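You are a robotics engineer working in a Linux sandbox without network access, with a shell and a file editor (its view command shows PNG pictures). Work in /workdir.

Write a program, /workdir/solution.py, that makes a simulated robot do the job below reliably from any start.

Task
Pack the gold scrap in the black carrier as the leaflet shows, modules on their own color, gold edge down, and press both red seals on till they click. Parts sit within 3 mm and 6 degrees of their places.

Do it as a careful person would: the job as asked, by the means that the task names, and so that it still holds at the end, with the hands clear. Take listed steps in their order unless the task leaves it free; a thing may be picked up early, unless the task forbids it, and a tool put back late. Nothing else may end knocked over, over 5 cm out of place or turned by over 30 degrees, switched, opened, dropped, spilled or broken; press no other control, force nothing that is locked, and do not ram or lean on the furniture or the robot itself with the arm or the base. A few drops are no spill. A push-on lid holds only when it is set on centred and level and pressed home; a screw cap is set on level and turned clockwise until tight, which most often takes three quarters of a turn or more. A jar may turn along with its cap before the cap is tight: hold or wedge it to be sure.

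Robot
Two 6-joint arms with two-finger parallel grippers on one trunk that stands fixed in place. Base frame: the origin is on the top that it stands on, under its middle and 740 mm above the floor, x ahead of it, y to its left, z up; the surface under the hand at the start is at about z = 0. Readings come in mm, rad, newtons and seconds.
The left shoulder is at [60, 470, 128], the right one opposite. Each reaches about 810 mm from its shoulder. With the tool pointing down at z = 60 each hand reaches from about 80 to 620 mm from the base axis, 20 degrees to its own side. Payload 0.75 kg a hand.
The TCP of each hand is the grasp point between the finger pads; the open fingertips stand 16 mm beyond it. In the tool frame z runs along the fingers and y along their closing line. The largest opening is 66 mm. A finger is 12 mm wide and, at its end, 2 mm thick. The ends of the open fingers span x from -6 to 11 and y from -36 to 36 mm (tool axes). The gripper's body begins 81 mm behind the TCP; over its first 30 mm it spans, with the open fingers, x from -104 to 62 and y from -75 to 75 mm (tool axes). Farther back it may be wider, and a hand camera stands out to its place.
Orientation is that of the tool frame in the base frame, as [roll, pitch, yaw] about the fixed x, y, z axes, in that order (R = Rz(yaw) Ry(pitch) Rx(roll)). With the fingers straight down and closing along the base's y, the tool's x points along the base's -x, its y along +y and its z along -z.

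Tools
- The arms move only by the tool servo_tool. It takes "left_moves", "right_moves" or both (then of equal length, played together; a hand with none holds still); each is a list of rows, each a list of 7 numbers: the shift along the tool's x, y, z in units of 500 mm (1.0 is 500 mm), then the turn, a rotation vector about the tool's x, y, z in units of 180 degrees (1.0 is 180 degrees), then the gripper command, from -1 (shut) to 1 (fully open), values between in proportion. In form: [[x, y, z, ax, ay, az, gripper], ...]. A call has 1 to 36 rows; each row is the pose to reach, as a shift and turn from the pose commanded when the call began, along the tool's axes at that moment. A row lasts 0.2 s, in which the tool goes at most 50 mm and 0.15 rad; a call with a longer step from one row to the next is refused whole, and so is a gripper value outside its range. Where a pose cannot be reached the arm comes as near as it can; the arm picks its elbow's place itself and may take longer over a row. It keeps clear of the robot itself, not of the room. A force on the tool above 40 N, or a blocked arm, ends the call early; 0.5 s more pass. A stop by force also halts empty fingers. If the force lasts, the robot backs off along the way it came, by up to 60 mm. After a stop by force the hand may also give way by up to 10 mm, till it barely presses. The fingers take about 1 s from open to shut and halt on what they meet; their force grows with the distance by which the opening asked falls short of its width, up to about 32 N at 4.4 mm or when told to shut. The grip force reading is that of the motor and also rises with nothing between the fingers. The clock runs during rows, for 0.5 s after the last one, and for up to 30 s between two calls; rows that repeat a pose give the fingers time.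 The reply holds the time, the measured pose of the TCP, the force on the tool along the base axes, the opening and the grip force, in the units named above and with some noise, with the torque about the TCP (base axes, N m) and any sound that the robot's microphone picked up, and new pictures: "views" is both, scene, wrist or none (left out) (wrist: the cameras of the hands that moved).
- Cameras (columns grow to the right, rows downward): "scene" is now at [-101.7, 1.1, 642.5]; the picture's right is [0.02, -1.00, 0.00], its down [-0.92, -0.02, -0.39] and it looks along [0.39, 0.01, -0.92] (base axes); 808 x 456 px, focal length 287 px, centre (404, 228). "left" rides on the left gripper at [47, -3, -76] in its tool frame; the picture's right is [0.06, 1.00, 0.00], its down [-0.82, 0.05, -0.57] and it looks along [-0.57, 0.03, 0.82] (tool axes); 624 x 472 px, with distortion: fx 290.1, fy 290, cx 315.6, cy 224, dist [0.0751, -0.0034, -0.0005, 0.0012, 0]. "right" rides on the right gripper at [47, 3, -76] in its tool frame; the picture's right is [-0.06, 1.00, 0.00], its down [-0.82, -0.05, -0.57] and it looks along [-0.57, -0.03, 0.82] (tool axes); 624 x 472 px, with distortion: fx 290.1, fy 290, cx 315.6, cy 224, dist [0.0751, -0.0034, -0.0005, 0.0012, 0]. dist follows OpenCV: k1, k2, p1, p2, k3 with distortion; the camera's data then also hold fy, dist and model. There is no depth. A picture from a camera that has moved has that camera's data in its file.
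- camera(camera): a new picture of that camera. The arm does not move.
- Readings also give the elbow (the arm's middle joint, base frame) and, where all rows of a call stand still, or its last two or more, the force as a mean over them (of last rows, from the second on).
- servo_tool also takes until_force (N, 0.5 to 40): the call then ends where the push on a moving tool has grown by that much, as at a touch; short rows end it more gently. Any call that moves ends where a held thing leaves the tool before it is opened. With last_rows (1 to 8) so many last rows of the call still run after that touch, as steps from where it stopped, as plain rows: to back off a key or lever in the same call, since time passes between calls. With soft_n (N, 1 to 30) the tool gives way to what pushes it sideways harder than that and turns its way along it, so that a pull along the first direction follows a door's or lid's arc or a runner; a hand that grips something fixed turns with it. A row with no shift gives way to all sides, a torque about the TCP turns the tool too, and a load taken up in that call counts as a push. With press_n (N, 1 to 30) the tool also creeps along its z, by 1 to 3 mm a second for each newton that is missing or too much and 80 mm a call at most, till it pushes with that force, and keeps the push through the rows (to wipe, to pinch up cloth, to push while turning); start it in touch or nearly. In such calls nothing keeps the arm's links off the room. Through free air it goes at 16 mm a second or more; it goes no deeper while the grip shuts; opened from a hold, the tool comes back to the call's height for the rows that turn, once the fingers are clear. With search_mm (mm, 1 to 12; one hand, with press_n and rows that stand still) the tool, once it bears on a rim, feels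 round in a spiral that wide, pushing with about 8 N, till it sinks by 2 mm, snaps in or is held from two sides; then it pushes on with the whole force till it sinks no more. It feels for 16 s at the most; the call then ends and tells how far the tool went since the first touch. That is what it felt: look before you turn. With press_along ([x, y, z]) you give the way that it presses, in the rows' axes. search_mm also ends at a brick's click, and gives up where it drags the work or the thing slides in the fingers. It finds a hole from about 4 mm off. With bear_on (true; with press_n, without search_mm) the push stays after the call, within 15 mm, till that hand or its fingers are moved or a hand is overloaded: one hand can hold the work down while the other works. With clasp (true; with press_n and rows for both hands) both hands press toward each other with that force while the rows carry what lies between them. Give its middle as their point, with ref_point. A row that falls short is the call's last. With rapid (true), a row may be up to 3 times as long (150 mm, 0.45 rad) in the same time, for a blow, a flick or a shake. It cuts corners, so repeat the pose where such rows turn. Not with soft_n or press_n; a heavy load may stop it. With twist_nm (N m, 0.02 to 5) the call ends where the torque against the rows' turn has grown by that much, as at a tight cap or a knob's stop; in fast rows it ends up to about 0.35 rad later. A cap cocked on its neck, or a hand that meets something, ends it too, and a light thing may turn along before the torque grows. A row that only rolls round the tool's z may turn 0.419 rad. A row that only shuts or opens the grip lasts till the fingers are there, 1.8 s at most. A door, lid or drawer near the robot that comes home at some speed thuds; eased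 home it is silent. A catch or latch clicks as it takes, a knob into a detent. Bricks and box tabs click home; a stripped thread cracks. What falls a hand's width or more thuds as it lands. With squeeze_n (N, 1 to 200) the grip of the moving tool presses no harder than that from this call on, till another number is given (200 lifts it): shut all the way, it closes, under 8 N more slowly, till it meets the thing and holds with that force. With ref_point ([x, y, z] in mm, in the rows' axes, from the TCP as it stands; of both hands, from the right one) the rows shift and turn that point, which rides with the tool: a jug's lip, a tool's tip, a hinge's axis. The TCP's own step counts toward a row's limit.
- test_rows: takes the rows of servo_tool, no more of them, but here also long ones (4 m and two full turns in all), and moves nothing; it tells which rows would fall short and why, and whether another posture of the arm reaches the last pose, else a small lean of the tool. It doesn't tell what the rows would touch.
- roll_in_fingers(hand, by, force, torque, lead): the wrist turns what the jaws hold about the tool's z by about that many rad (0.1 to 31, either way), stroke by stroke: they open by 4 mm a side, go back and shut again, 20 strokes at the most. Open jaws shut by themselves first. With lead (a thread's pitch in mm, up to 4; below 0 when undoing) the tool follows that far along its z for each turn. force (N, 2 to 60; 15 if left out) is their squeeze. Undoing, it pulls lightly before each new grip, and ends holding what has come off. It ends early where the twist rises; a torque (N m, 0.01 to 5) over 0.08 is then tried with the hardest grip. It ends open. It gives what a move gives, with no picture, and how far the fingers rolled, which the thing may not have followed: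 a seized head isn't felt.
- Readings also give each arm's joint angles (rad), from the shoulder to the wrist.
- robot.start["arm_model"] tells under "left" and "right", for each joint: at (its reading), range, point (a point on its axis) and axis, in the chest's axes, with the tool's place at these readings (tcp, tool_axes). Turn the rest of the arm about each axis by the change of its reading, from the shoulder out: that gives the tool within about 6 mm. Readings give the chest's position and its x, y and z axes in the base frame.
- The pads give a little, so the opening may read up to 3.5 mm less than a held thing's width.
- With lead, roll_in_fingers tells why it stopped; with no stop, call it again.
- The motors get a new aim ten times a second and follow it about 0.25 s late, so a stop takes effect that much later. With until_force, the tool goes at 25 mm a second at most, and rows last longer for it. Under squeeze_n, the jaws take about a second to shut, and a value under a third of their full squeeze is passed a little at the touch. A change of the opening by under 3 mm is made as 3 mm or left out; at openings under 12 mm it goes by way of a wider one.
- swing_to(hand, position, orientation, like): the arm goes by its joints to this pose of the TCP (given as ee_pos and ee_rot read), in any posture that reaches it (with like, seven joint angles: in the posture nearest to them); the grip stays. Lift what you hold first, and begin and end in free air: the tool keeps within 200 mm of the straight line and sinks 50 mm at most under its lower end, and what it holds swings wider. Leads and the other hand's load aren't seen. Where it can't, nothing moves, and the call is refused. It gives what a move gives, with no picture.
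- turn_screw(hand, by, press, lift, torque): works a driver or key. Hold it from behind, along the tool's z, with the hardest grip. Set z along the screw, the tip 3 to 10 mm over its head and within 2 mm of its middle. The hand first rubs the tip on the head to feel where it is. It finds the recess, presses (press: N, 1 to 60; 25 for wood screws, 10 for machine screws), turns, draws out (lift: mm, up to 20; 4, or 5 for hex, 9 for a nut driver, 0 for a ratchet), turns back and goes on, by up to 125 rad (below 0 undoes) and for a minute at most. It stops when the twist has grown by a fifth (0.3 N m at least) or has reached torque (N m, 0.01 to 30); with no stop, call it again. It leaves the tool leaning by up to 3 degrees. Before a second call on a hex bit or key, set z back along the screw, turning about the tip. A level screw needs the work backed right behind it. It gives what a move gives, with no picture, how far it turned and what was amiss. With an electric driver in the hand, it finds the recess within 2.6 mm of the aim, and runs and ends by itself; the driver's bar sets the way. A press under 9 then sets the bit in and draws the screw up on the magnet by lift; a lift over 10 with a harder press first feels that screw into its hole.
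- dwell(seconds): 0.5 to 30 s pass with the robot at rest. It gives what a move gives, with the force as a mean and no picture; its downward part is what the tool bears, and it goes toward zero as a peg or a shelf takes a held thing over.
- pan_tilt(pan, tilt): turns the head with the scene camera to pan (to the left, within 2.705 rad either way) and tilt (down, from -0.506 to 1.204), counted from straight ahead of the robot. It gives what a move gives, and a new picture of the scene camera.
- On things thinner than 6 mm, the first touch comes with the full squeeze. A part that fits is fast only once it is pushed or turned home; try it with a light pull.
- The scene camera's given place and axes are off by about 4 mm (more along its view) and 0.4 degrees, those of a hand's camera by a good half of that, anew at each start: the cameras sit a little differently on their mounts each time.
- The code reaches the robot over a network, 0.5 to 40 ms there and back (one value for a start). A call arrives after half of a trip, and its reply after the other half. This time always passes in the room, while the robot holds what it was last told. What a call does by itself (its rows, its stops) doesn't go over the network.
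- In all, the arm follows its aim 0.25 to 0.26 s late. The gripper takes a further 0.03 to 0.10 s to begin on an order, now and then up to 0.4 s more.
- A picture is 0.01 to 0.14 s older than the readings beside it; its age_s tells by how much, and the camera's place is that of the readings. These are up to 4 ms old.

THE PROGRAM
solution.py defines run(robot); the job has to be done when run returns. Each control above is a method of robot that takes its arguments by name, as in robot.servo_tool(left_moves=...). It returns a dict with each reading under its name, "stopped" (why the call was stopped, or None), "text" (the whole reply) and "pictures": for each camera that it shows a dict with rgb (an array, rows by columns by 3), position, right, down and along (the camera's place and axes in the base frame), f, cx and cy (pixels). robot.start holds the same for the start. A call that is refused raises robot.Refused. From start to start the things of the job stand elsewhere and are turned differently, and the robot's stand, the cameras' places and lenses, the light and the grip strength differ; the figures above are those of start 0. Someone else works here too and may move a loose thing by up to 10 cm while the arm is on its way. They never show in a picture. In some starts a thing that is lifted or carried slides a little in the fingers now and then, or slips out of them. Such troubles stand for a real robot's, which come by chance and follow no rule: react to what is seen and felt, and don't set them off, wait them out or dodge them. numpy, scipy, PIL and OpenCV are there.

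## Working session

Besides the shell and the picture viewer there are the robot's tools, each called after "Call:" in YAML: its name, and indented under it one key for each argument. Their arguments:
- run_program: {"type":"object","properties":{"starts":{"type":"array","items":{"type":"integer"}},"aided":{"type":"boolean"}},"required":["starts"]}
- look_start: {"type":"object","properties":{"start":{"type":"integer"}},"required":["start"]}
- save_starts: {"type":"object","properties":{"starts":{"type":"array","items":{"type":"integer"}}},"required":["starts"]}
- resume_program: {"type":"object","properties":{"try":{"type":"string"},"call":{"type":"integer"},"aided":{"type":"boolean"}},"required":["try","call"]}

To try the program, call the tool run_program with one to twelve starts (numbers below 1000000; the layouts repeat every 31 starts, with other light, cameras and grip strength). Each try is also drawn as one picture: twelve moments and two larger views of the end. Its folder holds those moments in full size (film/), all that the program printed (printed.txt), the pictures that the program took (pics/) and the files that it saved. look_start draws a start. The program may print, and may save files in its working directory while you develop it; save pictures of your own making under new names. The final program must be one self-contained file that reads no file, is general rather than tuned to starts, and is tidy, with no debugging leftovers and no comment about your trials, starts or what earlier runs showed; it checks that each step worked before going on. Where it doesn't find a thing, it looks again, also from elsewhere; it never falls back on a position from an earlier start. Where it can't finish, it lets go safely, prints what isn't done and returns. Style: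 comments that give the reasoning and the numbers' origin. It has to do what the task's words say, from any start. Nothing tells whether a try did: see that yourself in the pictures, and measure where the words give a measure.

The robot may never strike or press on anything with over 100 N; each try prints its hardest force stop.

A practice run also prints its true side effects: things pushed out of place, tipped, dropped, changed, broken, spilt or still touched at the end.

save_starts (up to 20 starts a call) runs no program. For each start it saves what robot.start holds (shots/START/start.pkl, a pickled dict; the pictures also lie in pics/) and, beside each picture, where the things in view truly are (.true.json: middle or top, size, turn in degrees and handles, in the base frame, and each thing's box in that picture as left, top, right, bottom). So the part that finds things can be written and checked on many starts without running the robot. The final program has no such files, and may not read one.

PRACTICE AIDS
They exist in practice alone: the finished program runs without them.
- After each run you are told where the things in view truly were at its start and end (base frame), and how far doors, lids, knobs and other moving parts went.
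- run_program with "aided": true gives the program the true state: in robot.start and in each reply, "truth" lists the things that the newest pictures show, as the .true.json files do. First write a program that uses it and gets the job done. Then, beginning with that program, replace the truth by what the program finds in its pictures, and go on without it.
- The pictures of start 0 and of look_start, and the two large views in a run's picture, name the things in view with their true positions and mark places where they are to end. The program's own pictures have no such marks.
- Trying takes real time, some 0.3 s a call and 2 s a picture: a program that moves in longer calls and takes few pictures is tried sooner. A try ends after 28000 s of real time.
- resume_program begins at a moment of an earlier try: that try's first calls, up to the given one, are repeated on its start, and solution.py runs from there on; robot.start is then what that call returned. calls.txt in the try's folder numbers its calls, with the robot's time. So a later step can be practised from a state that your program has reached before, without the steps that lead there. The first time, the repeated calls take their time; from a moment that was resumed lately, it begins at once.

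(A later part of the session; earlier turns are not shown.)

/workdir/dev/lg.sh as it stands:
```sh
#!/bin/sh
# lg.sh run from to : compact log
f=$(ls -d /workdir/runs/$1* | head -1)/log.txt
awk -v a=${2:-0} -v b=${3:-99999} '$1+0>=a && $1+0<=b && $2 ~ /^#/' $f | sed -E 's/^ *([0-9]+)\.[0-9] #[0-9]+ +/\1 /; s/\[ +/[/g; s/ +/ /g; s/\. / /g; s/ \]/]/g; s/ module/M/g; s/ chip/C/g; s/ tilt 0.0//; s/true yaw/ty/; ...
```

```bash
cd /workdir && W=210 dev/lg.sh 011 28 305; cat v/plan.txt | cut -c1-220 | head -40
```

```text
29 look 6 right
29 ok rack0 129/262s4.5 133/262s3.0 [288.7 -370.1 -0] yaw -0.6 
29 ok blueM? 33/49s1.1 [287.9 -436.2 8] yaw -1.0 tilt 2.4 ERR [2.9 -0.6 -0] ty -90.0 tilt 0
29 ok greenM? 37/70s1.8 [288.2 -407.3 8] yaw -0.8 tilt 3.7 ERR [3.2 0.8 -0.1] ty -90.0 tilt 0
29 ok blueM? 63/84s6.0 [288.6 -376.1 8] yaw -1.3 tilt 13.4 ERR [2.9 3.5 -0.4] ty -90.0 tilt 0
29 ok greenM? 73/84s8.1 [289 -347.8 7.9] yaw -2.1 tilt 18.0 ERR [3.1 4.6 -0.8] ty -90.0 tilt 0
29 ok greenM? 76/84s0.2 [288.6 -331.7 7.8] yaw -1.0 tilt 0.4 ERR [3.6 -0.6 -0.2] ty -90.0 tilt 0
29 ok blueM? 42/66s0.3 [289 -305.6 7.7] yaw -1.1 tilt 0.6 ERR [4 -0.5 -0.3] ty -90.0 tilt 0
29 hunt smallC? [435.71 -344.81 14.19]
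32 look 7 right
32 ok smallC0 80/80s3.1 79/80s3.1 79/80s3.1 79/80s1.1 [433.2 -334.9 16] yaw 11.5 ERR [4.2 1.1 -0] ty -79.0 tilt 0
32 hunt smallC? [435.71 -344.81 14.19]
35 look 8 right
35 ok smallC1 79/80s3.0 77/80s3.3 76/80s3.5 79/80s3.0 [435.5 -475.4 12.4] yaw 88.9 tilt 1.9 ERR [3.6 -2.5 -3.6] ty -91.0 tilt 0
35 PACK greenM [-100 0 8.] yaw 90.0
35 take right greenM2 G([32 0 20.] z [-0.17 0 -0.98] x [0.98 0 -0.17])
37 look 9 right
37 ok greenM2 52/81s5.1 51/81s1.4 [287.8 -330.9 7.9] yaw -0.5 tilt 0.5 ERR [2.9 0 -0.1] ty -90.0 tilt 0
39 grip r 16 -> 16.2 F 0.1
42 approach r miss [2.59 2.98 4.19 3.67 -14.56 -3.45] lead [-6 -4 1 2 -1 -11.] q2 2.12
44 approach r miss [0.87 -0.08 0.74 1.98 0.95 0.94] lead [-5 -5 4 0 -3 -8.] q2 2.12
46 grip r 0 -> 2.8 F 32.6
48 look 10 right
48 ok greenM2 34/73s1.4 [283.8 -334.2 59.3] yaw 0.5 tilt 2.0 nudge [1.19 -0.25 -2.16 0.13 -0.23 0.01] ERR [4.3 -0.2 0.3] ty -89.0 tilt 1
48 insert right [-100 0 8.] yaw -90.0
56 look 11 right
56 ok greenM2 31/73s0.7 [314.8 14.3 65.3] yaw -179.6 tilt 1.9 nudge [1.69 -0.26 -2.83 0.16 0.28 0.01] ERR [8.5 -2.3 -1.7] ty 91.0 tilt 2
56 ok carrier0 365/374s5.7 [313.3 -79.4 0] yaw -90.3 tilt 0.2 ERR [3.3 0.7 0] ty -90.0 tilt 0
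59 approach r miss [-0.73 -1.45 -4.12 -7.6 7.87 11.87] lead [-3 -8 -4 -5 1 7.] q2 1.15
59 look 12 right
59 ok greenM2 38/73s1.3 [314.4 19.3 26.6] yaw -179.7 tilt 2.1 nudge [1.83 -0.25 -3.63 0.07 0.35 0.11] ERR [4.8 0.4 -0.4] ty 91.0 tilt 2
59 ok carrier0 195/203s1.0 [313.3 -79.4 0] yaw -90.3 tilt 0.2 ERR [3.3 0.7 0] ty -90.0 tilt 0
62 approach r miss [0 0.37 0.39 -3.81 0.94 0.82] lead [-3 -10 1 -5 -5 8.] q2 1.14
62 look 13 right
62 ok greenM2 38/72s0.6 [315.1 20.9 30.9] yaw 179.7 tilt 2.1 nudge [2.32 -0.25 -4.14 0.08 0.81 0.17] ERR [3.6 0 -0.1] ty 90.0 tilt 2
62 ok carrier0 221/231s1.5 [313.3 -79.4 0] yaw -90.3 tilt 0.2 ERR [3.3 0.7 0] ty -90.0 tilt 0
65 approach r miss [-2.02 -0.29 -0.12 -1.66 1.12 -2.44] lead [-5 -9 0 -6 -6 5.] q2 1.16
67 approach r miss [1.65 0.07 0.52 3.36 -1.74 -4.38] lead [-4 -9 0 -5 -5 4.] q2 1.15
70 approach r miss [-0.04 0.65 0.82 1.47 -1.98 4.09] lead [-4 -9 1 -5 -5 5.] q2 1.15
70 look 14 right
70 ok greenM2 37/72s0.5 [315.5 21.5 30.9] yaw 180.0 tilt 2.5 nudge [2.59 -0.23 -4.11 0.07 1.07 0.12] ERR [3.9 0.5 -0.1] ty 90.0 tilt 3
70 ok carrier0 227/235s0.6 [313.3 -79.4 0] yaw -90.3 tilt 0.2 ERR [3.3 0.7 0] ty -90.0 tilt 0
73 approach r miss [-0.38 0.46 0.37 -1.42 0.35 -2.66] lead [-4 -10 3 -5 -7 4.] q2 1.15
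73 look 15 right
73 ok greenM2 36/72s0.2 [315.1 21 30.5] yaw 179.5 tilt 2.3 nudge [2.87 -0.21 -4.2 0.06 1.37 0.13] ERR [3.5 0.1 0.5] ty 90.0 tilt 3
73 ok carrier0 220/231s0.5 [313.3 -79.4 0] yaw -90.3 tilt 0.2 ERR [3.3 0.7 0] ty -90.0 tilt 0
74 lower left -1.0 off [-0.4 0.12 -1.05 -0.61 3.87 2.63] F [0.8, 0.3, 1.2] w 2.8
75 lower left -3.3 off [0.99 4.11 -3.15 4.25 0.13 -5.62] F [1.8, 4.0, 2.2] w 2.8
76 lower left -4.4 off [1.54 8.05 -4.07 11.04 -0.57 -8.2] F [2.3, 5.1, 3.5] w 2.8
77 lower left -6.8 off [1.73 7.78 -6.53 9.95 -4.63 -9.39] F [3.6, 6.5, 0.4] w 2.8
78 lower left 2.2 off [2.02 7.35 2.72 18.61 7.07 -9.23] F [1.9, 1.3, 1.4] w 2.8
78 release right carrier0
79 grip r 16 -> 15.7 F 0.1
82 grip r 66 -> 65.8 F 0.1
82 look 16 right
82 ok carrier0 324/352s0.8 [312.6 -80.3 0] yaw -90.2 tilt 0.2 ERR [3.5 0.8 0] ty -90.0 tilt 0
82 ok greenM2 58/76s3.3 [314.4 20.1 12] yaw 179.7 tilt 9.0 nudge [-0.31 1.53 4.29 8.91 -0.45 -0.15] ERR [3.1 0.2 3.8] ty 90.0 tilt 0
82 PACK greenM [-80 0 8.] yaw 90.0
82 take right greenM1 G([-32 0 19.] z [0 0 -1.] x [-1 0 -0.])
86 look 17 right
86 ok greenM1 46/81s2.2 47/81s1.3 [287.8 -346.9 8] yaw -1.1 tilt 17.5 ERR [2.6 5.6 -0.7] ty -90.0 tilt 0
87 grip r 16 -> 16.2 F 0.0
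90 approach r miss [1 -2.79 0.65 -7.61 -7.24 -16.86] lead [0 -1 0 8 -1 -16.] q2 2.57
93 approach r miss [0.1 0.87 0.43 5.43 -0.29 8.29] lead [1 -2 1 3 -3 -6.] q2 2.56
95 grip r 0 -> 3.6 F 31.4
96 look 18 right
96 FAIL greenM1 21/72s1.3 [282.1 -351.7 58.4] yaw -0.8 tilt 16.8 nudge [0 0 0 0 0 -0.] ERR [3 -0.1 5.7] ty -90.0 tilt 22
96 insert right [-80 0 8.] yaw 90.0
99 look 19 right
99 ok greenM1 26/73s1.9 [307.6 -5.8 62.1] yaw 0.6 tilt 3.4 nudge [0.82 -0.03 -0.78 0.37 4.46 -0.07] ERR [3.4 0.7 5] ty -89.0 tilt 14
99 ok carrier0 268/283s3.2 [312.2 -79.5 0] yaw -90.2 tilt 0.2 ERR [3.1 1.6 0] ty -90.0 tilt 0
102 approach r miss [-3.86 1.68 -1 -2.36 -0.36 11.16] lead [-8 -4 1 4 -3 -4.] q2 1.23
102 look 20 right
102 ok greenM1 37/73s2.3 [310.6 2.5 30.3] yaw 0.2 tilt 1.5 nudge [0.62 -0.13 -1.88 0.34 5.62 0.18] ERR [3.2 -1.5 2.3] ty -89.0 tilt 2
102 ok carrier0 150/153s5.7 [312.7 -79.9 0] yaw -90.2 tilt 0.3 ERR [3.6 1.2 0] ty -90.0 tilt 0
105 approach r miss [0.04 0.9 -1.9 -0.35 5.97 1.83] lead [-7 -8 4 0 -4 -0.] q2 1.24
108 approach r miss [0.78 -2.85 -2.42 -4.48 7.59 1.19] lead [-4 -8 0 -2 -2 4.] q2 1.26
110 approach r miss [-0.83 -0.42 -1.21 -2.13 -2.91 -1.66] lead [-5 -7 -3 -1 -1 2.] q2 1.26
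110 look 21 right
110 ok greenM1 34/73s0.8 [314 -0.3 30] yaw -0.2 tilt 2.6 nudge [0.54 -0.09 -2.87 0.34 5.87 0.1] ERR [2.4 0.8 2] ty -90.0 tilt 1
110 ok carrier0 179/186s1.9 [312.7 -80 0] yaw -90.2 tilt 0.3 ERR [3.7 1.1 0] ty -90.0 tilt 0
113 approach r miss [-0.08 0.57 0.38 -2.45 2.44 -2.21] lead [-5 -9 1 -1 -4 1.] q2 1.25
113 look 22 right
113 ok greenM1 38/74s0.6 [314.5 0.6 31.6] yaw -0.3 tilt 2.1 nudge [0.67 -0.05 -4.11 0.34 6.24 0.11] ERR [1.9 0.7 3.6] ty -90.0 tilt 1
113 ok carrier0 174/187s2.3 [312.8 -79.9 0] yaw -90.2 tilt 0.3 ERR [3.7 1.2 0] ty -90.0 tilt 0
114 lower left 0.7 off [-0.12 0.22 0.62 -3.55 -0.19 1.93] F [-0.1, 1.0, 3.1] w 2.8
115 lower left -1.7 off [0.28 4.25 -1.56 3.3 0.1 -0.42] F [0.8, 3.0, 4.2] w 2.8
116 lower left -3.5 off [1.19 7.07 -3.31 5.03 0.06 -5.65] F [3.1, 5.6, 2.1] w 2.8
117 lower left -5.7 off [1.41 6.45 -5.67 2.86 -1.15 -7.96] F [3.1, 7.8, 1.7] w 2.8
119 lower left 3.2 off [1.58 5.04 3.68 14.68 7 -8.52] F [1.4, -1.6, 5.3] w 2.8
119 release right carrier0
119 grip r 16 -> 15.7 F 0.1
123 grip r 66 -> 66.1 F 0.2
123 look 23 right
123 ok carrier0 308/349s1.1 [312.6 -81.5 0] yaw -90.0 tilt 0.3 ERR [3.5 0.6 0] ty -90.0 tilt 0
123 ok greenM1 48/78s3.2 [307.4 -1 4.4] yaw 0.2 tilt 3.1 nudge [-0.52 -5.11 -3.28 -3.14 -0.38 0.26] ERR [1.2 1.2 -3.6] ty -90.0 tilt 0
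123 PACK greenM [-60 0 8.] yaw 90.0
123 take right greenM0 G([-32 0 19.] z [0 0 -1.] x [-1 0 -0.])
126 look 24 right
126 ok greenM0 53/81s3.0 53/81s2.8 [287.1 -408 8] yaw -0.5 tilt 1.5 ERR [2.3 0.7 0] ty -90.0 tilt 0
128 grip r 16 -> 15.4 F 0.0
130 approach r miss [2.69 -0.73 2.14 -0.25 -10.69 -8.01] lead [-1 -4 6 2 -4 -5.] q2 2.52
133 approach r miss [-0.9 -0.21 -0.3 0.07 1.21 -0.99] lead [-1 -3 4 2 -4 -6.] q2 2.52
135 grip r 0 -> 2.8 F 32.2
136 look 25 right
136 ok greenM0 43/74s1.3 [280.4 -408.8 59.5] yaw -0.4 tilt 1.4 nudge [-1.64 0.01 -1.09 -0.09 -1.59 0.16] ERR [3.6 0.9 0.5] ty -90.0 tilt 2
136 insert right [-60 0 8.] yaw 90.0
140 look 26 right
140 ok greenM0 33/73s0.7 [310.1 -30.6 60.8] yaw 0.6 tilt 1.9 nudge [-1.2 -0.03 -1.84 -0.02 -1.04 0.18] ERR [3.8 -0.2 0.8] ty -89.0 tilt 2
140 ok carrier0 252/266s2.8 [311.8 -80.8 0] yaw -90.0 tilt 0.2 ERR [2.8 1.2 0] ty -90.0 tilt 0
142 approach r miss [-2.66 -0.52 -1.59 -3.91 8.57 6.59] lead [-3 -4 0 -4 -6 1.] q2 1.30
142 look 27 right
142 ok greenM0 41/72s2.3 [310.6 -21.1 29.8] yaw 0.6 tilt 0.7 nudge [-1.02 0 -3.25 0.01 0.57 -0.05] ERR [4.4 -1 1.8] ty -89.0 tilt 2
142 ok carrier0 164/180s7.4 [312.3 -81.5 0] yaw -90.0 tilt 0.3 ERR [3.2 0.7 0] ty -90.0 tilt 0
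145 approach r miss [1.03 0.32 -2.24 -7.34 1.44 -0.68] lead [-2 -11 6 -3 -11 1.] q2 1.31
148 approach r miss [1.47 -0.74 -0.19 -0.21 -1.36 0.54] lead [-1 -11 6 -2 -10 3.] q2 1.32
151 approach r miss [-1.63 0.73 1.55 4.69 0.01 0.81] lead [-2 -9 5 -3 -9 2.] q2 1.32
153 approach r miss [-1.12 -0.79 -0.7 -3.15 -3.35 0.25] lead [-3 -8 2 -1 -8 0.] q2 1.33
156 approach r miss [0.75 -0.72 -0.24 2.61 1.73 -1.39] lead [-2 -7 1 -2 -6 1.] q2 1.33
156 look 28 right
156 ok greenM0 43/72s1.5 [314.3 -22 29.7] yaw -0.3 tilt 1.6 nudge [-0.4 0 -3.05 -0.07 1.53 0.1] ERR [2.9 1 1.7] ty -90.0 tilt 3
156 ok carrier0 147/164s5.0 [312.2 -81.9 0] yaw -90.0 tilt 0.3 ERR [4.1 2.2 0] ty -89.0 tilt 0
159 approach r miss [-1.21 0.28 -1.57 0.1 -0.17 -0.67] lead [-3 -7 -1 -2 -4 -0.] q2 1.34
159 look 29 right
159 ok greenM0 44/72s1.4 [312.6 -21.5 29.3] yaw -0.2 tilt 2.6 nudge [-0.2 0.01 -3.73 -0.19 1.59 0.26] ERR [2.9 2.6 2.3] ty -89.0 tilt 4
159 ok carrier0 151/164s1.1 [312.3 -81.9 0] yaw -90.0 tilt 0.3 ERR [4.2 2.2 0] ty -89.0 tilt 0
162 approach r miss [-0.17 -0.02 -0.06 -2.31 2.37 -0.89] lead [-3 -8 0 -3 -6 -0.] q2 1.34
162 look 30 right
162 ok greenM0 42/72s0.8 [313.6 -21.8 30.2] yaw -0.0 tilt 2.3 nudge [0.08 0.06 -3.95 -0.18 1.9 0.2] ERR [3 2.3 2.2] ty -89.0 tilt 4
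162 ok carrier0 150/165s5.3 [312.1 -82.1 0] yaw -90.0 tilt 0.3 ERR [4.1 3 0] ty -89.0 tilt 0
163 lower left -1.9 off [0.33 1.08 -1.86 1.92 1.36 1.22] F [-1.4, 0.2, 3.1] w 2.8
164 lower left -2.2 off [0.51 5.11 -2.1 3.91 0.45 1.12] F [0.9, 2.7, 1.9] w 2.8
165 lower left -4.8 off [1.05 7.16 -4.68 4.78 -1.6 -2.12] F [2.8, 5.3, 3.0] w 2.8
166 lower left -5.3 off [1.2 7.84 -5.24 2.74 -1.75 -2.09] F [2.2, 3.4, 1.2] w 2.8
167 lower left 4.9 off [1.41 5.98 5.48 17.12 10.47 -5.97] F [1.6, 0.0, 5.7] w 2.8
167 release right carrier0
168 grip r 16 -> 15.7 F 0.1
171 grip r 66 -> 65.8 F 0.0
171 look 31 right
171 ok carrier0 359/388s1.0 [312.3 -83.3 0.1] yaw -89.8 tilt 0.3 ERR [4.2 1.9 0.1] ty -89.0 tilt 0
171 ok greenM0 52/76s2.8 [307.9 -22.2 5.1] yaw 0.5 tilt 4.0 nudge [-1.09 -4.14 -2.65 -4.12 0.76 0.23] ERR [0.9 1.7 -2.9] ty -89.0 tilt 0
171 PACK blueM [-40 0 8.] yaw 90.0
171 take right blueM2 G([-32 0 19.] z [0 0 -1.] x [-1 0 -0.])
174 look 32 right
174 ok blueM2 56/81s3.4 54/81s0.5 [288.5 -305.2 7.7] yaw -0.5 tilt 0.7 ERR [3.5 0 -0.3] ty -90.0 tilt 0
175 grip r 16 -> 15.7 F 0.0
178 approach r miss [0.99 1.17 2.51 6.82 -8.41 -1.26] lead [-4 0 2 -3 -5 -3.] q2 2.36
180 grip r 0 -> 2.8 F 32.0
181 look 33 right
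181 ok blueM2 34/72s3.5 [286.7 -309.3 54.8] yaw -0.3 tilt 5.4 nudge [-3.24 0.17 3.66 -0.01 -6.59 0.19] ERR [4.3 1 -5.3] ty -90.0 tilt 2
181 insert right [-40 0 8.] yaw -90.0
189 look 34 right
189 ok blueM2 24/72s1.1 [313.1 -50.4 63] yaw 179.7 tilt 3.3 nudge [-3.25 0.1 3.66 -0.09 -6.56 0.13] ERR [4.9 1 -6] ty 90.0 tilt 3
189 ok carrier0 264/267s3.6 [312.7 -82.9 0] yaw -89.5 tilt 0.4 ERR [4.6 2.2 0] ty -89.0 tilt 0
192 approach r miss [0.35 -0.1 -5.86 -4.69 2.31 0.38] lead [-4 -10 -1 -2 2 -3.] q2 1.26
192 look 35 right
192 ok blueM2 43/73s0.5 [310.3 -43.1 23.8] yaw -179.5 tilt 3.1 nudge [-3.59 0.06 4.24 -0.06 -7.16 0.13] ERR [5.1 1.1 -7.2] ty 91.0 tilt 4
192 ok carrier0 168/183s4.7 [312.7 -83.2 0] yaw -89.6 tilt 0.4 ERR [4.5 1.9 0] ty -89.0 tilt 0
194 approach r miss [-0.39 -1.09 0.76 -1.75 4.22 1.66] lead [-3 -8 -2 -4 -1 0.] q2 1.27
197 approach r miss [-0.9 -0.12 -0.02 1.63 -2.51 1.66] lead [-3 -6 -5 -3 2 -0.] q2 1.28
197 look 36 right
197 ok blueM2 42/73s1.1 [309.7 -43.1 30.9] yaw -179.5 tilt 1.2 nudge [-3.27 0.03 3.45 0.02 -6.27 0.13] ERR [5.1 1.9 -6.1] ty 91.0 tilt 4
197 ok carrier0 186/197s0.9 [312.6 -83.2 0] yaw -89.6 tilt 0.4 ERR [4.5 1.9 0] ty -89.0 tilt 0
198 lower left -0.6 off [1.71 -0.1 -0.72 2.02 -3.18 1.63] F [0.0, -1.0, 1.4] w 2.8
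199 lower left -2.0 off [1.93 -3.22 -1.87 -3.62 -8.5 1.5] F [-3.0, -2.5, 1.1] w 2.8
200 lower left -3.7 off [1.78 -5.12 -3.53 -5.1 -14.59 4.23] F [-2.7, -1.5, 0.5] w 2.8
201 lower left -4.0 off [2.38 -5.82 -3.83 -5.16 -13.61 1.25] F [-3.1, -2.5, 0.7] w 2.8
202 lower left 4.2 off [1.17 2.79 4.14 2.62 -2.92 -0.29] F [-2.2, -1.0, 11.4] w 2.8
202 release right carrier0
204 grip r 16 -> 16.0 F 0.1
207 grip r 66 -> 66.1 F 0.0
207 look 37 right
207 ok carrier0 386/396s1.3 [312.5 -83.3 0] yaw -89.6 tilt 0.4 ERR [4.4 1.9 0] ty -89.0 tilt 0
207 ok blueM2 61/79s2.9 [317.5 -43.1 5.4] yaw 180.0 tilt 1.7 nudge [-0.11 5.23 -2.39 1.14 1.24 -0.4] ERR [1.1 1.7 -12.6] ty 90.0 tilt 8
207 PACK blueM [-20 0 8.] yaw 90.0
207 take right blueM1 G([-32 0 20.] z [-0.17 0 -0.98] x [-0.98 0 0.17])
214 look 38 right
214 ok blueM1 57/82s2.7 56/82s1.5 [288.6 -376.1 8] yaw -0.9 tilt 12.6 ERR [3.2 3.7 -0.3] ty -90.0 tilt 0
216 grip r 16 -> 16.2 F 0.1
218 approach r miss [2.56 -1.71 0.88 -5.9 -7.02 -2.03] lead [0 -6 0 5 3 -4.] q2 2.45
221 approach r miss [1 1.35 1.75 2.23 3.57 3.79] lead [-2 -8 6 4 -3 -5.] q2 2.45
223 grip r 0 -> 2.8 F 32.2
224 look 39 right
224 FAIL blueM1 22/74s1.0 [282.2 -380.4 59.4] yaw -0.1 tilt 12.1 nudge [0 0 0 0 0 -0.] ERR [3.1 2.5 -1.9] ty -90.0 tilt 12
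224 insert right [-20 0 8.] yaw 90.0
227 look 40 right
227 ok blueM1 37/74s1.8 [312.8 -69.2 67.5] yaw 0.5 tilt 1.1 nudge [-0.18 -0.07 -3.88 0.05 2.08 0.14] ERR [4.8 1 0.5] ty -89.0 tilt 1
227 ok carrier0 218/227s2.2 [312.9 -82.7 0] yaw -89.6 tilt 0.4 ERR [4.8 2.5 0] ty -89.0 tilt 0
230 approach r miss [-2.31 1.29 -0.15 -0.98 4.36 0.48] lead [-6 -10 9 1 -7 -7.] q2 1.44
230 look 41 right
230 ok blueM1 46/73s0.8 [312.6 -61.3 29.7] yaw 0.4 tilt 2.7 nudge [-0.67 -0.13 -3.6 0.11 1.9 0.19] ERR [5.9 -0.2 0.7] ty -89.0 tilt 3
230 ok carrier0 153/166s4.8 [313.2 -83.2 0] yaw -89.5 tilt 0.5 ERR [5.1 1.9 0] ty -89.0 tilt 0
233 approach r miss [1.22 -4.49 -1.17 0.28 1.94 -2.7] lead [-1 -4 -4 0 -1 -3.] q2 1.47
236 approach r miss [-1.01 0.65 -1.74 -1.61 0.1 1.57] lead [-2 -6 -4 0 0 -4.] q2 1.45
239 approach r miss [0.09 1.88 0.08 -4.63 1.05 0.05] lead [-3 -9 2 1 -4 -5.] q2 1.43
241 approach r miss [-0.37 0.54 -0.39 -0.59 -0.8 0.51] lead [-4 -9 2 1 -4 -6.] q2 1.45
241 look 42 right
241 ok blueM1 48/73s0.6 [314.5 -62.5 30] yaw 0.5 tilt 2.9 nudge [-0.62 -0.2 -3.68 0.2 1.84 0.24] ERR [4.7 1.6 0] ty -89.0 tilt 3
241 ok carrier0 168/172s2.3 [313.2 -83.3 0] yaw -89.6 tilt 0.5 ERR [5.1 1.9 0] ty -89.0 tilt 0
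242 lower left -0.4 off [0.58 -0.53 -0.5 -2.38 1.3 2.79] F [0.5, 0.8, 2.0] w 2.8
243 lower left -1.0 off [0.54 1.65 -1.09 -2.46 3.3 2.5] F [0.3, 1.7, 0.3] w 2.8
244 lower left -1.6 off [0.98 3.58 -1.74 -4.45 3.21 1.48] F [1.7, 4.0, -0.8] w 2.8
245 lower left -3.4 off [1.02 4.06 -3.48 -2.43 1.34 1.51] F [2.3, 3.7, 1.4] w 2.8
246 lower left -1.0 off [1.13 3.59 -0.81 6.46 8.46 -3.65] F [1.5, 1.8, 1.6] w 2.8
246 release right carrier0
247 grip r 16 -> 15.7 F 0.0
250 grip r 66 -> 66.1 F 0.1
250 look 43 right
250 ok carrier0 320/370s1.5 [312.6 -84.6 0] yaw -89.4 tilt 0.5 ERR [4.5 1.6 0] ty -89.0 tilt 0
250 ok blueM1 70/76s2.3 [309.1 -64.8 6] yaw 0.5 tilt 4.7 nudge [0.21 -3.35 -1.94 -4.63 -1.45 0.05] ERR [3.2 0.7 -2.1] ty -89.0 tilt 0
250 PACK blueM [0 0 8.] yaw 90.0
250 take right blueM0 G([-32 0 20.] z [-0.17 0 -0.98] x [-0.98 0 0.17])
253 look 44 right
253 ok blueM0 37/68s1.4 56/82s0.3 [288.5 -437.2 8] yaw -0.5 tilt 2.7 ERR [3.3 -1.5 -0] ty -90.0 tilt 0
255 grip r 16 -> 15.7 F 0.3
257 approach r miss [0.93 0.79 2.39 -0.28 -7.87 -1.77] lead [-8 -1 5 2 -7 -12.] q2 2.43
259 grip r 0 -> 2.8 F 32.1
261 look 45 right
261 ok blueM0 23/73s1.7 [282 -437.4 59.5] yaw 0.1 tilt 2.4 nudge [-0.92 0.09 -2.74 0.24 -1.81 -0.14] ERR [2.9 1.2 0.5] ty -90.0 tilt 2
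261 insert right [0 0 8.] yaw -90.0
268 look 46 right
268 ok blueM0 32/74s2.1 [310.4 -92.4 63.7] yaw -179.9 tilt 3.2 nudge [0.13 0.03 -3.51 0.11 -1.27 0.03] ERR [8.1 1 -0.3] ty 91.0 tilt 2
268 ok carrier0 168/186s2.2 [312.8 -84.2 0] yaw -89.3 tilt 0.5 ERR [4.7 1.9 0] ty -89.0 tilt 0
271 approach r miss [-0.7 -1.94 -5.72 -4.24 7.2 11.1] lead [-5 -6 -7 -3 4 3.] q2 1.54
271 look 47 right
271 ok blueM0 41/74s0.8 [310.5 -86.4 26.2] yaw -178.7 tilt 1.7 nudge [0.92 0.02 -4.67 0.11 -0.17 0.07] ERR [7.9 0.8 2.2] ty 92.0 tilt 2
271 ok carrier0 135/155s5.1 [312.9 -84.5 0] yaw -89.4 tilt 0.5 ERR [4.7 1.7 0] ty -89.0 tilt 0
274 approach r miss [1.29 -0.54 1.08 -2.09 -1.75 -1.96] lead [-3 -6 -5 -1 1 2.] q2 1.52
277 approach r miss [-0.9 -0.03 -0.3 -0.43 4.42 -5.73] lead [-4 -6 -4 -3 0 0.] q2 1.52
279 approach r miss [0.18 0.54 1.21 -1.92 -1.83 0.96] lead [-4 -7 -2 -2 -3 -0.] q2 1.52
279 look 48 right
279 ok blueM0 40/74s0.8 [311.5 -83.8 32.8] yaw -179.3 tilt 1.2 nudge [1.59 0.02 -5.77 0.11 0.88 0.07] ERR [8.8 1.3 2.7] ty 91.0 tilt 2
279 ok carrier0 126/148s3.9 130/148s3.2 [312.8 -84.7 0] yaw -89.4 tilt 0.5 ERR [4.7 1.5 0] ty -89.0 tilt 0
282 approach r miss [0.83 -0.26 -0.22 -3.08 -0.13 2.96] lead [-4 -8 -1 -1 -4 1.] q2 1.52
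282 look 49 right
282 ok blueM0 45/75s0.6 [312.1 -84.9 31.4] yaw -179.3 tilt 1.3 nudge [2.3 0.04 -6.88 0.15 1.89 0.12] ERR [8.4 2.2 4.4] ty 91.0 tilt 3
282 ok carrier0 138/156s2.5 [312.8 -84.7 0] yaw -89.4 tilt 0.5 ERR [4.7 1.5 0] ty -89.0 tilt 0
285 approach r miss [0.86 -0.46 1.05 4.12 2.81 -3.25] lead [-2 -7 -1 -3 -4 3.] q2 1.51
285 look 50 right
285 ok blueM0 47/75s1.1 [312.1 -84.8 32.7] yaw -179.5 tilt 1.4 nudge [3.07 0.08 -7.92 0.24 2.9 0.06] ERR [9.5 1.2 4.7] ty 91.0 tilt 4
285 ok carrier0 126/155s2.4 122/156s1.6 [312.7 -84.8 0] yaw -89.4 tilt 0.5 ERR [5.6 1.4 0] ty -89.0 tilt 0
288 approach r miss [1.74 -0.15 -0.11 1.94 -5.47 -0.43] lead [-1 -7 -1 -2 -2 2.] q2 1.51
291 approach r miss [-1.32 1.3 5.75 6.98 -3.17 1.07] lead [-3 -2 0 -2 -4 2.] q2 1.50
294 approach r miss [0.58 2.06 4.45 4.38 -7.48 3.7] lead [-4 -1 3 -1 -6 2.] q2 1.50
297 approach r miss [0.89 1.43 3.98 7.41 -7.36 -0.18] lead [-4 2 5 0 -6 1.] q2 1.50
299 approach r miss [0.29 1.61 2.98 3.99 1.34 -2.41] lead [-4 2 8 -1 -9 1.] q2 1.49
302 approach r miss [0.3 -2.81 -5.4 -10.13 5.35 -7.87] lead [-3 -1 6 -1 -8 -2.] q2 1.51
302 TROUBLE the right hand does not settle where it should
302 Traceback (most recent call last):
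302 END real 248 cpu 18 [('left', array([28., -23., 34., -53., -20., 101.]), array([-2.86, -1.16, -3.45, 0 , 0 , -0])), ('right', array([-5., -1., -7., 17., -15., 47.]), array([1.23, -2.84, -2.12, 0 , 0 , 0.01]
 0 | r0/-0 r0/-0 r0/-0 | r1/-0 r0/-0 r0/-0 | r0/-0 r0/-0 | r0/-0 r0/-0 | l3/-30 | l1/20 | l0/-10 r0/-10 3s
 1 | r1/-20 r2/-20 r2/-20 | r2/-20 r2/-20 l1/-0 | l1/20 l9/40H4 | l3/30 -H5 | l0/-0 | l0/-0 | l0/10 l0/10 9s
 2 | r1/-0 r0/-0 r0/-0 | r1/-0 r0/-0 r0/-0 | r0/-0 r0/-0 | r0/-0 r0/-0 | l1/10 | l1/20 | -H0 r0/-10 20s
 3 | r3/-20 r2/-10 r1/-0 | r0/-0 r0/-0 r0/-0 | r0/-0 r0/-0 | r0/-0 r0/-0 | l0/-0 | l0/10 | l2/-30 -H0 16s
 4 | -H2 -H3 r3/-10 | r1/-10 r0/-0 r0/-0 | r0/-0 r0/-0 | r0/-0 r0/-0 | l0/-0 | l0/-0 | -H1 r0/-10 16s
 5 | -H2 -H3 -H3 | -H3 -H3 l9/-30H3 | r1/-0 r0/-10 | r0/-0 r0/-0 | l0/-0 | l0/-0 | l1/-10 r2/30 12s
 6 | -H3 l12/40H3 l3/-10 | -H3 r3/-20 l1/-0 | l1/20 l9/40H4 | l3/30 -H4 | l0/-0 | l0/-0 | l0/-10 -H1 24s
 7 | r0/-0 r0/-0 r0/-0 | r0/-0 r0/-0 r0/-0 | r0/10 r0/-10 | r2/20 r1/-20 | l0/-10 | l0/-0 | r0/10 l4/40 2s
 8 | -H2 -H3 r7/20H3 | r2/-0 r1/-0 r0/-0 | r0/10 r0/-0 | r3/30 r0/-0 | l0/-0 | l0/-0 | l1/-20 r2/30 6s
 9 | r2/-10 r1/-0 r0/-0 | r1/-0 r0/-0 r0/-0 | r0/-0 r0/-0 | r0/-0 r0/-0 | l1/10 | l1/20 | -H0 r0/10 20s
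10 | -H2 r8/-30H3 r4/-20 | r2/-20 r1/-10 r0/-0 | r0/-0 r0/-0 | r0/-0 r0/-0 | l0/-0 | l0/-0 | l2/-30 r0/10 4s
11 | r1/-0 r0/-0 r0/-0 | r1/-0 r0/-0 r0/-0 | r0/-0 r0/-0 | r0/-0 r0/-0 | r0/10 | l1/20 | -H0 r0/-10 18s
12 | r0/-0 r0/-0 r0/-0 | r0/-0 r0/-0 r0/-0 | r0/-0 r0/-0 | r1/-10 r1/-10 | l1/10 | l0/-10 | r1/20 -H1 16s
13 | r0/-0 r0/-0 r0/-0 | r1/-0 r0/-0 r0/-0 | r0/-0 r0/-0 | r0/-0 r0/-0 | r0/-0 | l0/-10 | l1/-10 r0/-10 2s
14 | -H2 -H3 r9/40H3 | r3/-20 r2/-20 r1/-10 | r0/-0 r0/-0 | r0/-0 r0/-0 | l0/-0 | l0/-0 | l3/-40 r1/20 7s
15 | r0/-0 r0/-0 r0/-0 | r1/-0 r0/-0 r0/-0 | r0/-0 r0/-0 | r1/-10 r0/-0 | r0/-10 | l1/20 | r0/10 l2/-30 1s
16 | r0/-0 r0/-0 r0/-0 | r0/-0 r0/-0 r0/-0 | r0/-0 r0/-0 | r0/-0 r0/-0 | l1/20 | l1/20 | -H1 r0/-10 29s
17 | r2/-10 r1/-10 r0/-0 | r1/-0 r0/-0 r0/-0 | r0/-0 r0/-0 | r0/-0 r0/-0 | l1/20 | l1/20 | -H0 r0/10 21s
18 | r0/-0 r0/-0 r0/-0 | r1/-0 r0/-0 r0/-0 | r0/-0 r0/-0 | r0/-0 r0/-0 | l1/20 | l1/20 | -H0 r0/10 21s
19 | -H2 -H3 -H3 | -H3 r5/-20 r2/-20 | r0/-0 r0/-10 | r0/-0 r0/-0 | l0/-0 | l0/-0 | l0/-10 r1/-10 9s
20 | -H2 -H3 -H3 | -H3 r10/-30H3 r5/-30 | r0/10 r1/-20 | r0/-0 r0/-0 | l0/-0 | l0/-0 | l2/-30 r0/10 11s
21 | -H2 r8/10H3 r2/-0 | r0/-0 r0/-0 r0/-0 | r0/-0 r0/-0 | r0/-0 r0/-0 | l0/-0 | l0/-0 | l1/-20 r0/10 4s
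22 | -H2 -H3 r11/40H3 | r3/-0 r1/-0 r0/-0 | r0/-0 r0/-0 | r1/10 r0/-0 | l2/20 | l0/-0 | l4/40 r0/-10 7s
23 | r1/-0 r0/-0 r0/-0 | r1/-0 r0/-0 r0/-0 | r0/-0 r0/-0 | r0/-0 r0/-0 | r1/-10 | l1/-20 | l0/10 r0/10 2s
24 | -H2 -H3 -H3 | -H3 r9/40H3 r3/-20 | r0/-0 r0/10 | r0/-0 r0/-0 | l0/-0 | l0/-0 | -H1 r0/10 31s
25 | r0/-0 r0/-0 r0/-0 | r1/-0 r0/-0 r0/-0 | r0/-0 r0/-0 | r0/-0 r0/-0 | r2/10 | l4/40 | r3/-40 -H!! 37s
26 | -H2 -H3 r4/-10 | r2/-10 r0/-0 r0/-0 | r0/-0 r0/-0 | r0/-0 r0/-0 | l0/-0 | l0/-0 | l0/10 r0/-10 6s
27 | -H2 -H3 -H3 | r5/-30 r3/-20 r2/-20 | r0/-0 r0/10 | r0/-0 r0/-0 | r2/30 | l0/-0 | -H0 r2/-30 23s
28 | r1/-20 r1/-10 r1/-0 | r0/-0 r0/-0 r0/-0 | r0/-0 r0/-0 | r0/-0 r0/-0 | l0/10 | l1/10 | -H0 r3/-40 17s
29 | -H2 -H3 r5/-30 | r2/-20 r1/-10 r1/-0 | r0/-0 r0/-0 | r0/-0 r0/-0 | r1/20 | l0/-0 | -H0 r0/10 22s
30 | r0/-10 r0/-0 r0/-0 | r0/-0 r0/-0 r0/-0 | r0/-0 r0/-0 | r0/-0 r0/-0 | l0/-0 | l0/-10 | l0/-10 r0/10 2s
```

```bash
cd /workdir && ls runs; ls runs/008* runs/007* | head -30; ls *.py old* exp* 2>/dev/null; cat dev/fr.py dev/fr2.py; cat dev/base.py
```

```text
003_start0
004_start8
005_start3
005_start8
006_start8
007_start8
008_start3
008_start8
009_start21
009_start25
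009_start7
010_start0
011_start0
runs/007_start8:
calls.txt
film
film.png
pics
printed.txt
rec.pkl
solution.py

runs/008_start3:
calls.txt
film
film.png
pics
printed.txt
rec.pkl
solution.py

runs/008_start8:
calls.txt
film
film.png
pics
printed.txt
rec.pkl
solution.py
solution.py
import sys; sys.path.insert(0,'/workdir/dev')
from base import *
from vw import grid
def plot(xy,lim,title):
    im=np.full((230,300,3),255,np.uint8)
    f=lambda x,y:(int(150+x/lim[0]*145),int(115-y/lim[1]*110))
    for k in range(-40,41,10): cv2.line(im,f(-lim[0],k),f(lim[0],k),(220,)*3); cv2.line(im,f(k,-lim[1]),f(k,lim[1]),(220,)*3)
    cv2.line(im,f(-lim[0],0),f(lim[0],0),(0,)*3); cv2.line(im,f(0,-lim[1]),f(0,lim[1]),(0,)*3)
    for x,y,c in xy: cv2.circle(im,f(x,y),2,[(255,0,0),(0,0,255)][c],-1)
    cv2.putText(im,title,(3,12),0,.45,(0,100,0)); return im
R=pickle.load(open('/workdir/runs/006_start8/rec.pkl','rb'))
segs=[]
for r in R:
    sh=np.array([60,470. if r['side']=='left' else -470.,128]); q=np.array(r['q'])[[0,1,3,4,5,6]]
    if r['side']=='left': q=q*[-1,1,1,-1,1,-1]
    r['qr']=q; r['qc']=ik(sh,r['T']); r['qm']=ik(sh,r['M'])
    if r['tag']=='base': segs.append([])
    if r['tag'] in('base','dwell','still','rnd'): segs[-1].append(r)
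print('ik-vs-joint',np.mean([r['qm']-r['qr'] for r in R],0)*1e3,np.std([r['qm']-r['qr'] for r in R],0)*1e3)
ims=[]
for s in segs:
    for r in s[:8]: print(r['tag'],r['t'],((r['qr']-r['qc'])*1e3).round(0),(r['M']-r['T'])[:3,3].round(1))
    for j in range(6):
        ims.append(plot([((b['qc'][j]-a['qr'][j])*1e3,(b['qc'][j]-b['qr'][j])*1e3,i%2) for i,(a,b) in enumerate(zip(s[7:],s[8:]))],(45,30),f"{s[0]['side']} {s[0]['T'][:3,3]} j{j}"))
cv2.imwrite('/workdir/v/a.png',grid(ims,6))
ims=[]
for s in segs:
    sh=np.array([60,470. if s[0]['side']=='left' else -470.,128])
    for r in s: r['tau']=-jac(sh,r['qm']).T@np.r_[np.array(r['F'])/1e3,r['Mo']]
    for j in range(6):
        x=np.array([(b['qc'][j]-b['qm'][j])*1e3 for b in s]); y=np.array([b['tau'][j] for b in s]); c=np.polyfit(x,y,1)
        ims.append(plot([(a,b*[20,8,10,200,100,200][j],int(i<8)) for i,(a,b) in enumerate(zip(x,y))],(45,30),f"j{j} k={c[0]*1e3:.0f} res={np.std(y-np.polyval(c,x)):.3f}"))
cv2.imwrite('/workdir/v/a.png',grid(ims,6))
exec(open('/workdir/dev/fr.py').read().split("ims=[]")[0])
np.set_printoptions(precision=0,floatmode='fixed',sign=' ',formatter={'float':lambda x:f'{x:4.0f}'})
for s in (segs[1],):
    for i,(a,b) in enumerate(zip(s[7:],s[8:])):
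        print(i%2,'dcmd',(b['qc']-a['qc'])*1e3,'dq',(b['qr']-a['qr'])*1e3,'cmd-q',(b['qc']-b['qr'])*1e3,'%.1f'%(b['t']-a['t']))
import numpy as np, cv2, pickle, time
from scipy.spatial.transform import Rotation as Rot
np.set_printoptions(suppress=True,precision=2,linewidth=200)
DOWN=np.diag([-1.,1,-1])
def Rz(a): return Rot.from_euler('z',a).as_matrix()
def Ry(a): return Rot.from_euler('y',a).as_matrix()
def Rx(a): return Rot.from_euler('x',a).as_matrix()
def pose(R=np.eye(3),p=(0,0,0)):
    T=np.eye(4); T[:3,:3]=R; T[:3,3]=p; return T
def inv(T): return pose(T[:3,:3].T,-T[:3,:3].T@T[:3,3])
def rv(R): return Rot.from_matrix(R[:3,:3]).as_rotvec()
def wrap(a): return (a+np.pi)%(2*np.pi)-np.pi
UP,FORE,HAND,BEND=np.hypot(300,60),300.,199.74,np.arctan2(60,300)
LO=np.array([-3.054,-1.815,0.2,-3.054,-1.83,-3.054]); HI=np.array([3.054,1.22,3.1,3.054,2.199,3.054])
def fk(sh,q):
    R1=Rz(q[0]); R2=R1@Ry(q[1]); R3=R2@Ry(q[2])
    w=sh+R2@[60,0,300]+R3@[0,0,FORE]
    R=R3@Rz(q[3])@Ry(q[4])@Rz(q[5])
    return pose(R,w+R[:,2]*HAND)
def ik(sh,T):
    w=T[:3,3]-T[:3,2]*HAND-sh
    d=np.linalg.norm(w); c=(d*d-UP*UP-FORE*FORE)/(2*UP*FORE)
    if abs(c)>1: return None
    e=np.arccos(c)
    q0=np.arctan2(w[1],w[0]); q1=np.arctan2(np.hypot(w[0],w[1]),w[2])-np.arctan2(FORE*np.sin(e),UP+FORE*c)-BEND; q2=e+BEND
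    M=(Rz(q0)@Ry(q1+q2)).T@T[:3,:3]
    return np.array([q0,q1,q2,np.arctan2(M[1,2],M[0,2]),np.arccos(np.clip(M[2,2],-1,1)),np.arctan2(M[2,1],-M[2,0])])
REC=[]
class Arm:
    def __init__(s,robot,side):
        s.r=robot; s.side=side; s.last=robot.start
        s.sh=np.array([60,470. if side=='left' else -470.,128])
        s.T=s.meas(); s.g=1.
    def meas(s):
        return pose(Rot.from_euler('xyz',s.last[s.side+'_ee_rot']).as_matrix(),s.last[s.side+'_ee_pos'])
    def ok(s,T):
        q=ik(s.sh,T); return q is not None and (q>LO+0.02).all() and (q<HI-0.02).all() and q[2]>0.35
    def swing(s,T):
        s.last=s.r.swing_to(hand=s.side,position=[float(x) for x in T[:3,3]],orientation=[float(x) for x in Rot.from_matrix(T[:3,:3]).as_euler('xyz')])
        s.T=T.copy(); s.rep('swing')
    def rep(s,tag='',quiet=False):
        M=s.meas(); qc=ik(s.sh,s.T); qm=ik(s.sh,M)
        REC.append(dict(side=s.side,tag=tag,T=s.T.copy(),M=M,F=s.last[s.side+'_force'],Mo=s.last[s.side+'_moment'],t=s.last['time'],w=s.last[s.side+"_width"],q=s.last[s.side+"_joint angles"]))
        if not quiet: print(s.side[0],tag,'t',s.last['time'],'cmd',s.T[:3,3].round(1),'err',(M-s.T)[:3,3].round(1),'dq',None if qc is None or qm is None else ((qm-qc)*1000).round(1),'F',s.last[s.side+'_force'],'w',s.last[s.side+'_width'],s.last[s.side+'_grasp_force'])
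    def go(s,T=None,g=None,step=40,hold=0,tag='',quiet=False,**kw):
        T=s.T if T is None else T
        if not s.ok(T): print('UNREACHABLE',T[:3,3],ik(s.sh,T)); return None
        if g is not None: s.g=g
        while True:
            D=inv(s.T)@T; d=D[:3,3]; w=rv(D)
            n=int(max(1,np.ceil(np.linalg.norm(d)/step),np.ceil(np.linalg.norm(w)/0.14)))
            m=min(n,36-hold)
            rows=[[*(d*k/n/500),*(w*k/n/np.pi),s.g] for k in range(1,m+1)]
            rows+=[rows[-1]]*hold
            s.last=s.r.servo_tool(**{s.side+'_moves':[[float(x) for x in r] for r in rows]},**kw)
            s.T=s.T@pose(Rot.from_rotvec(w*m/n).as_matrix(),d*m/n)
            odd=s.last['stopped'] or 'reach' in s.last['text']
            if odd: print([l for l in s.last['text'].split('\n') if not l.startswith(('left_','right_','chest','head'))]); s.T=s.meas()
            if m==n or odd: break
        s.rep(tag,quiet)
        return s.last
LOG=[]
def snap(robot,cam,name,arm=None):
    r=robot.camera(camera=cam)
    LOG.append(dict(name=name,cam=cam,pic=r['pictures'][cam],truth=r.get('truth'),M=None if arm is None else arm.meas(),w=None if arm is None else arm.last[arm.side+'_width']))
    return r
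def dump():
    pickle.dump(LOG,open('log.pkl','wb')); pickle.dump(REC,open('rec.pkl','wb'))
def aim(at,dist,yaw,pitch):
    """tool pose whose camera looks at 'at' from dist, heading yaw, looking down by pitch"""
    R=Rz(yaw)@Ry(pitch-np.radians(55))@DOWN
    along=R@[-0.574,0,0.819]
    return pose(R,np.array(at)-along*dist-R@[47,0,-76])
def jac(sh,q):
    T=fk(sh,q); J=[]
    for e in np.eye(6):
        U=fk(sh,q+1e-6*e); J.append(np.r_[(U-T)[:3,3],rv(U@inv(T))]/1e-6)
    return np.array(J).T
```

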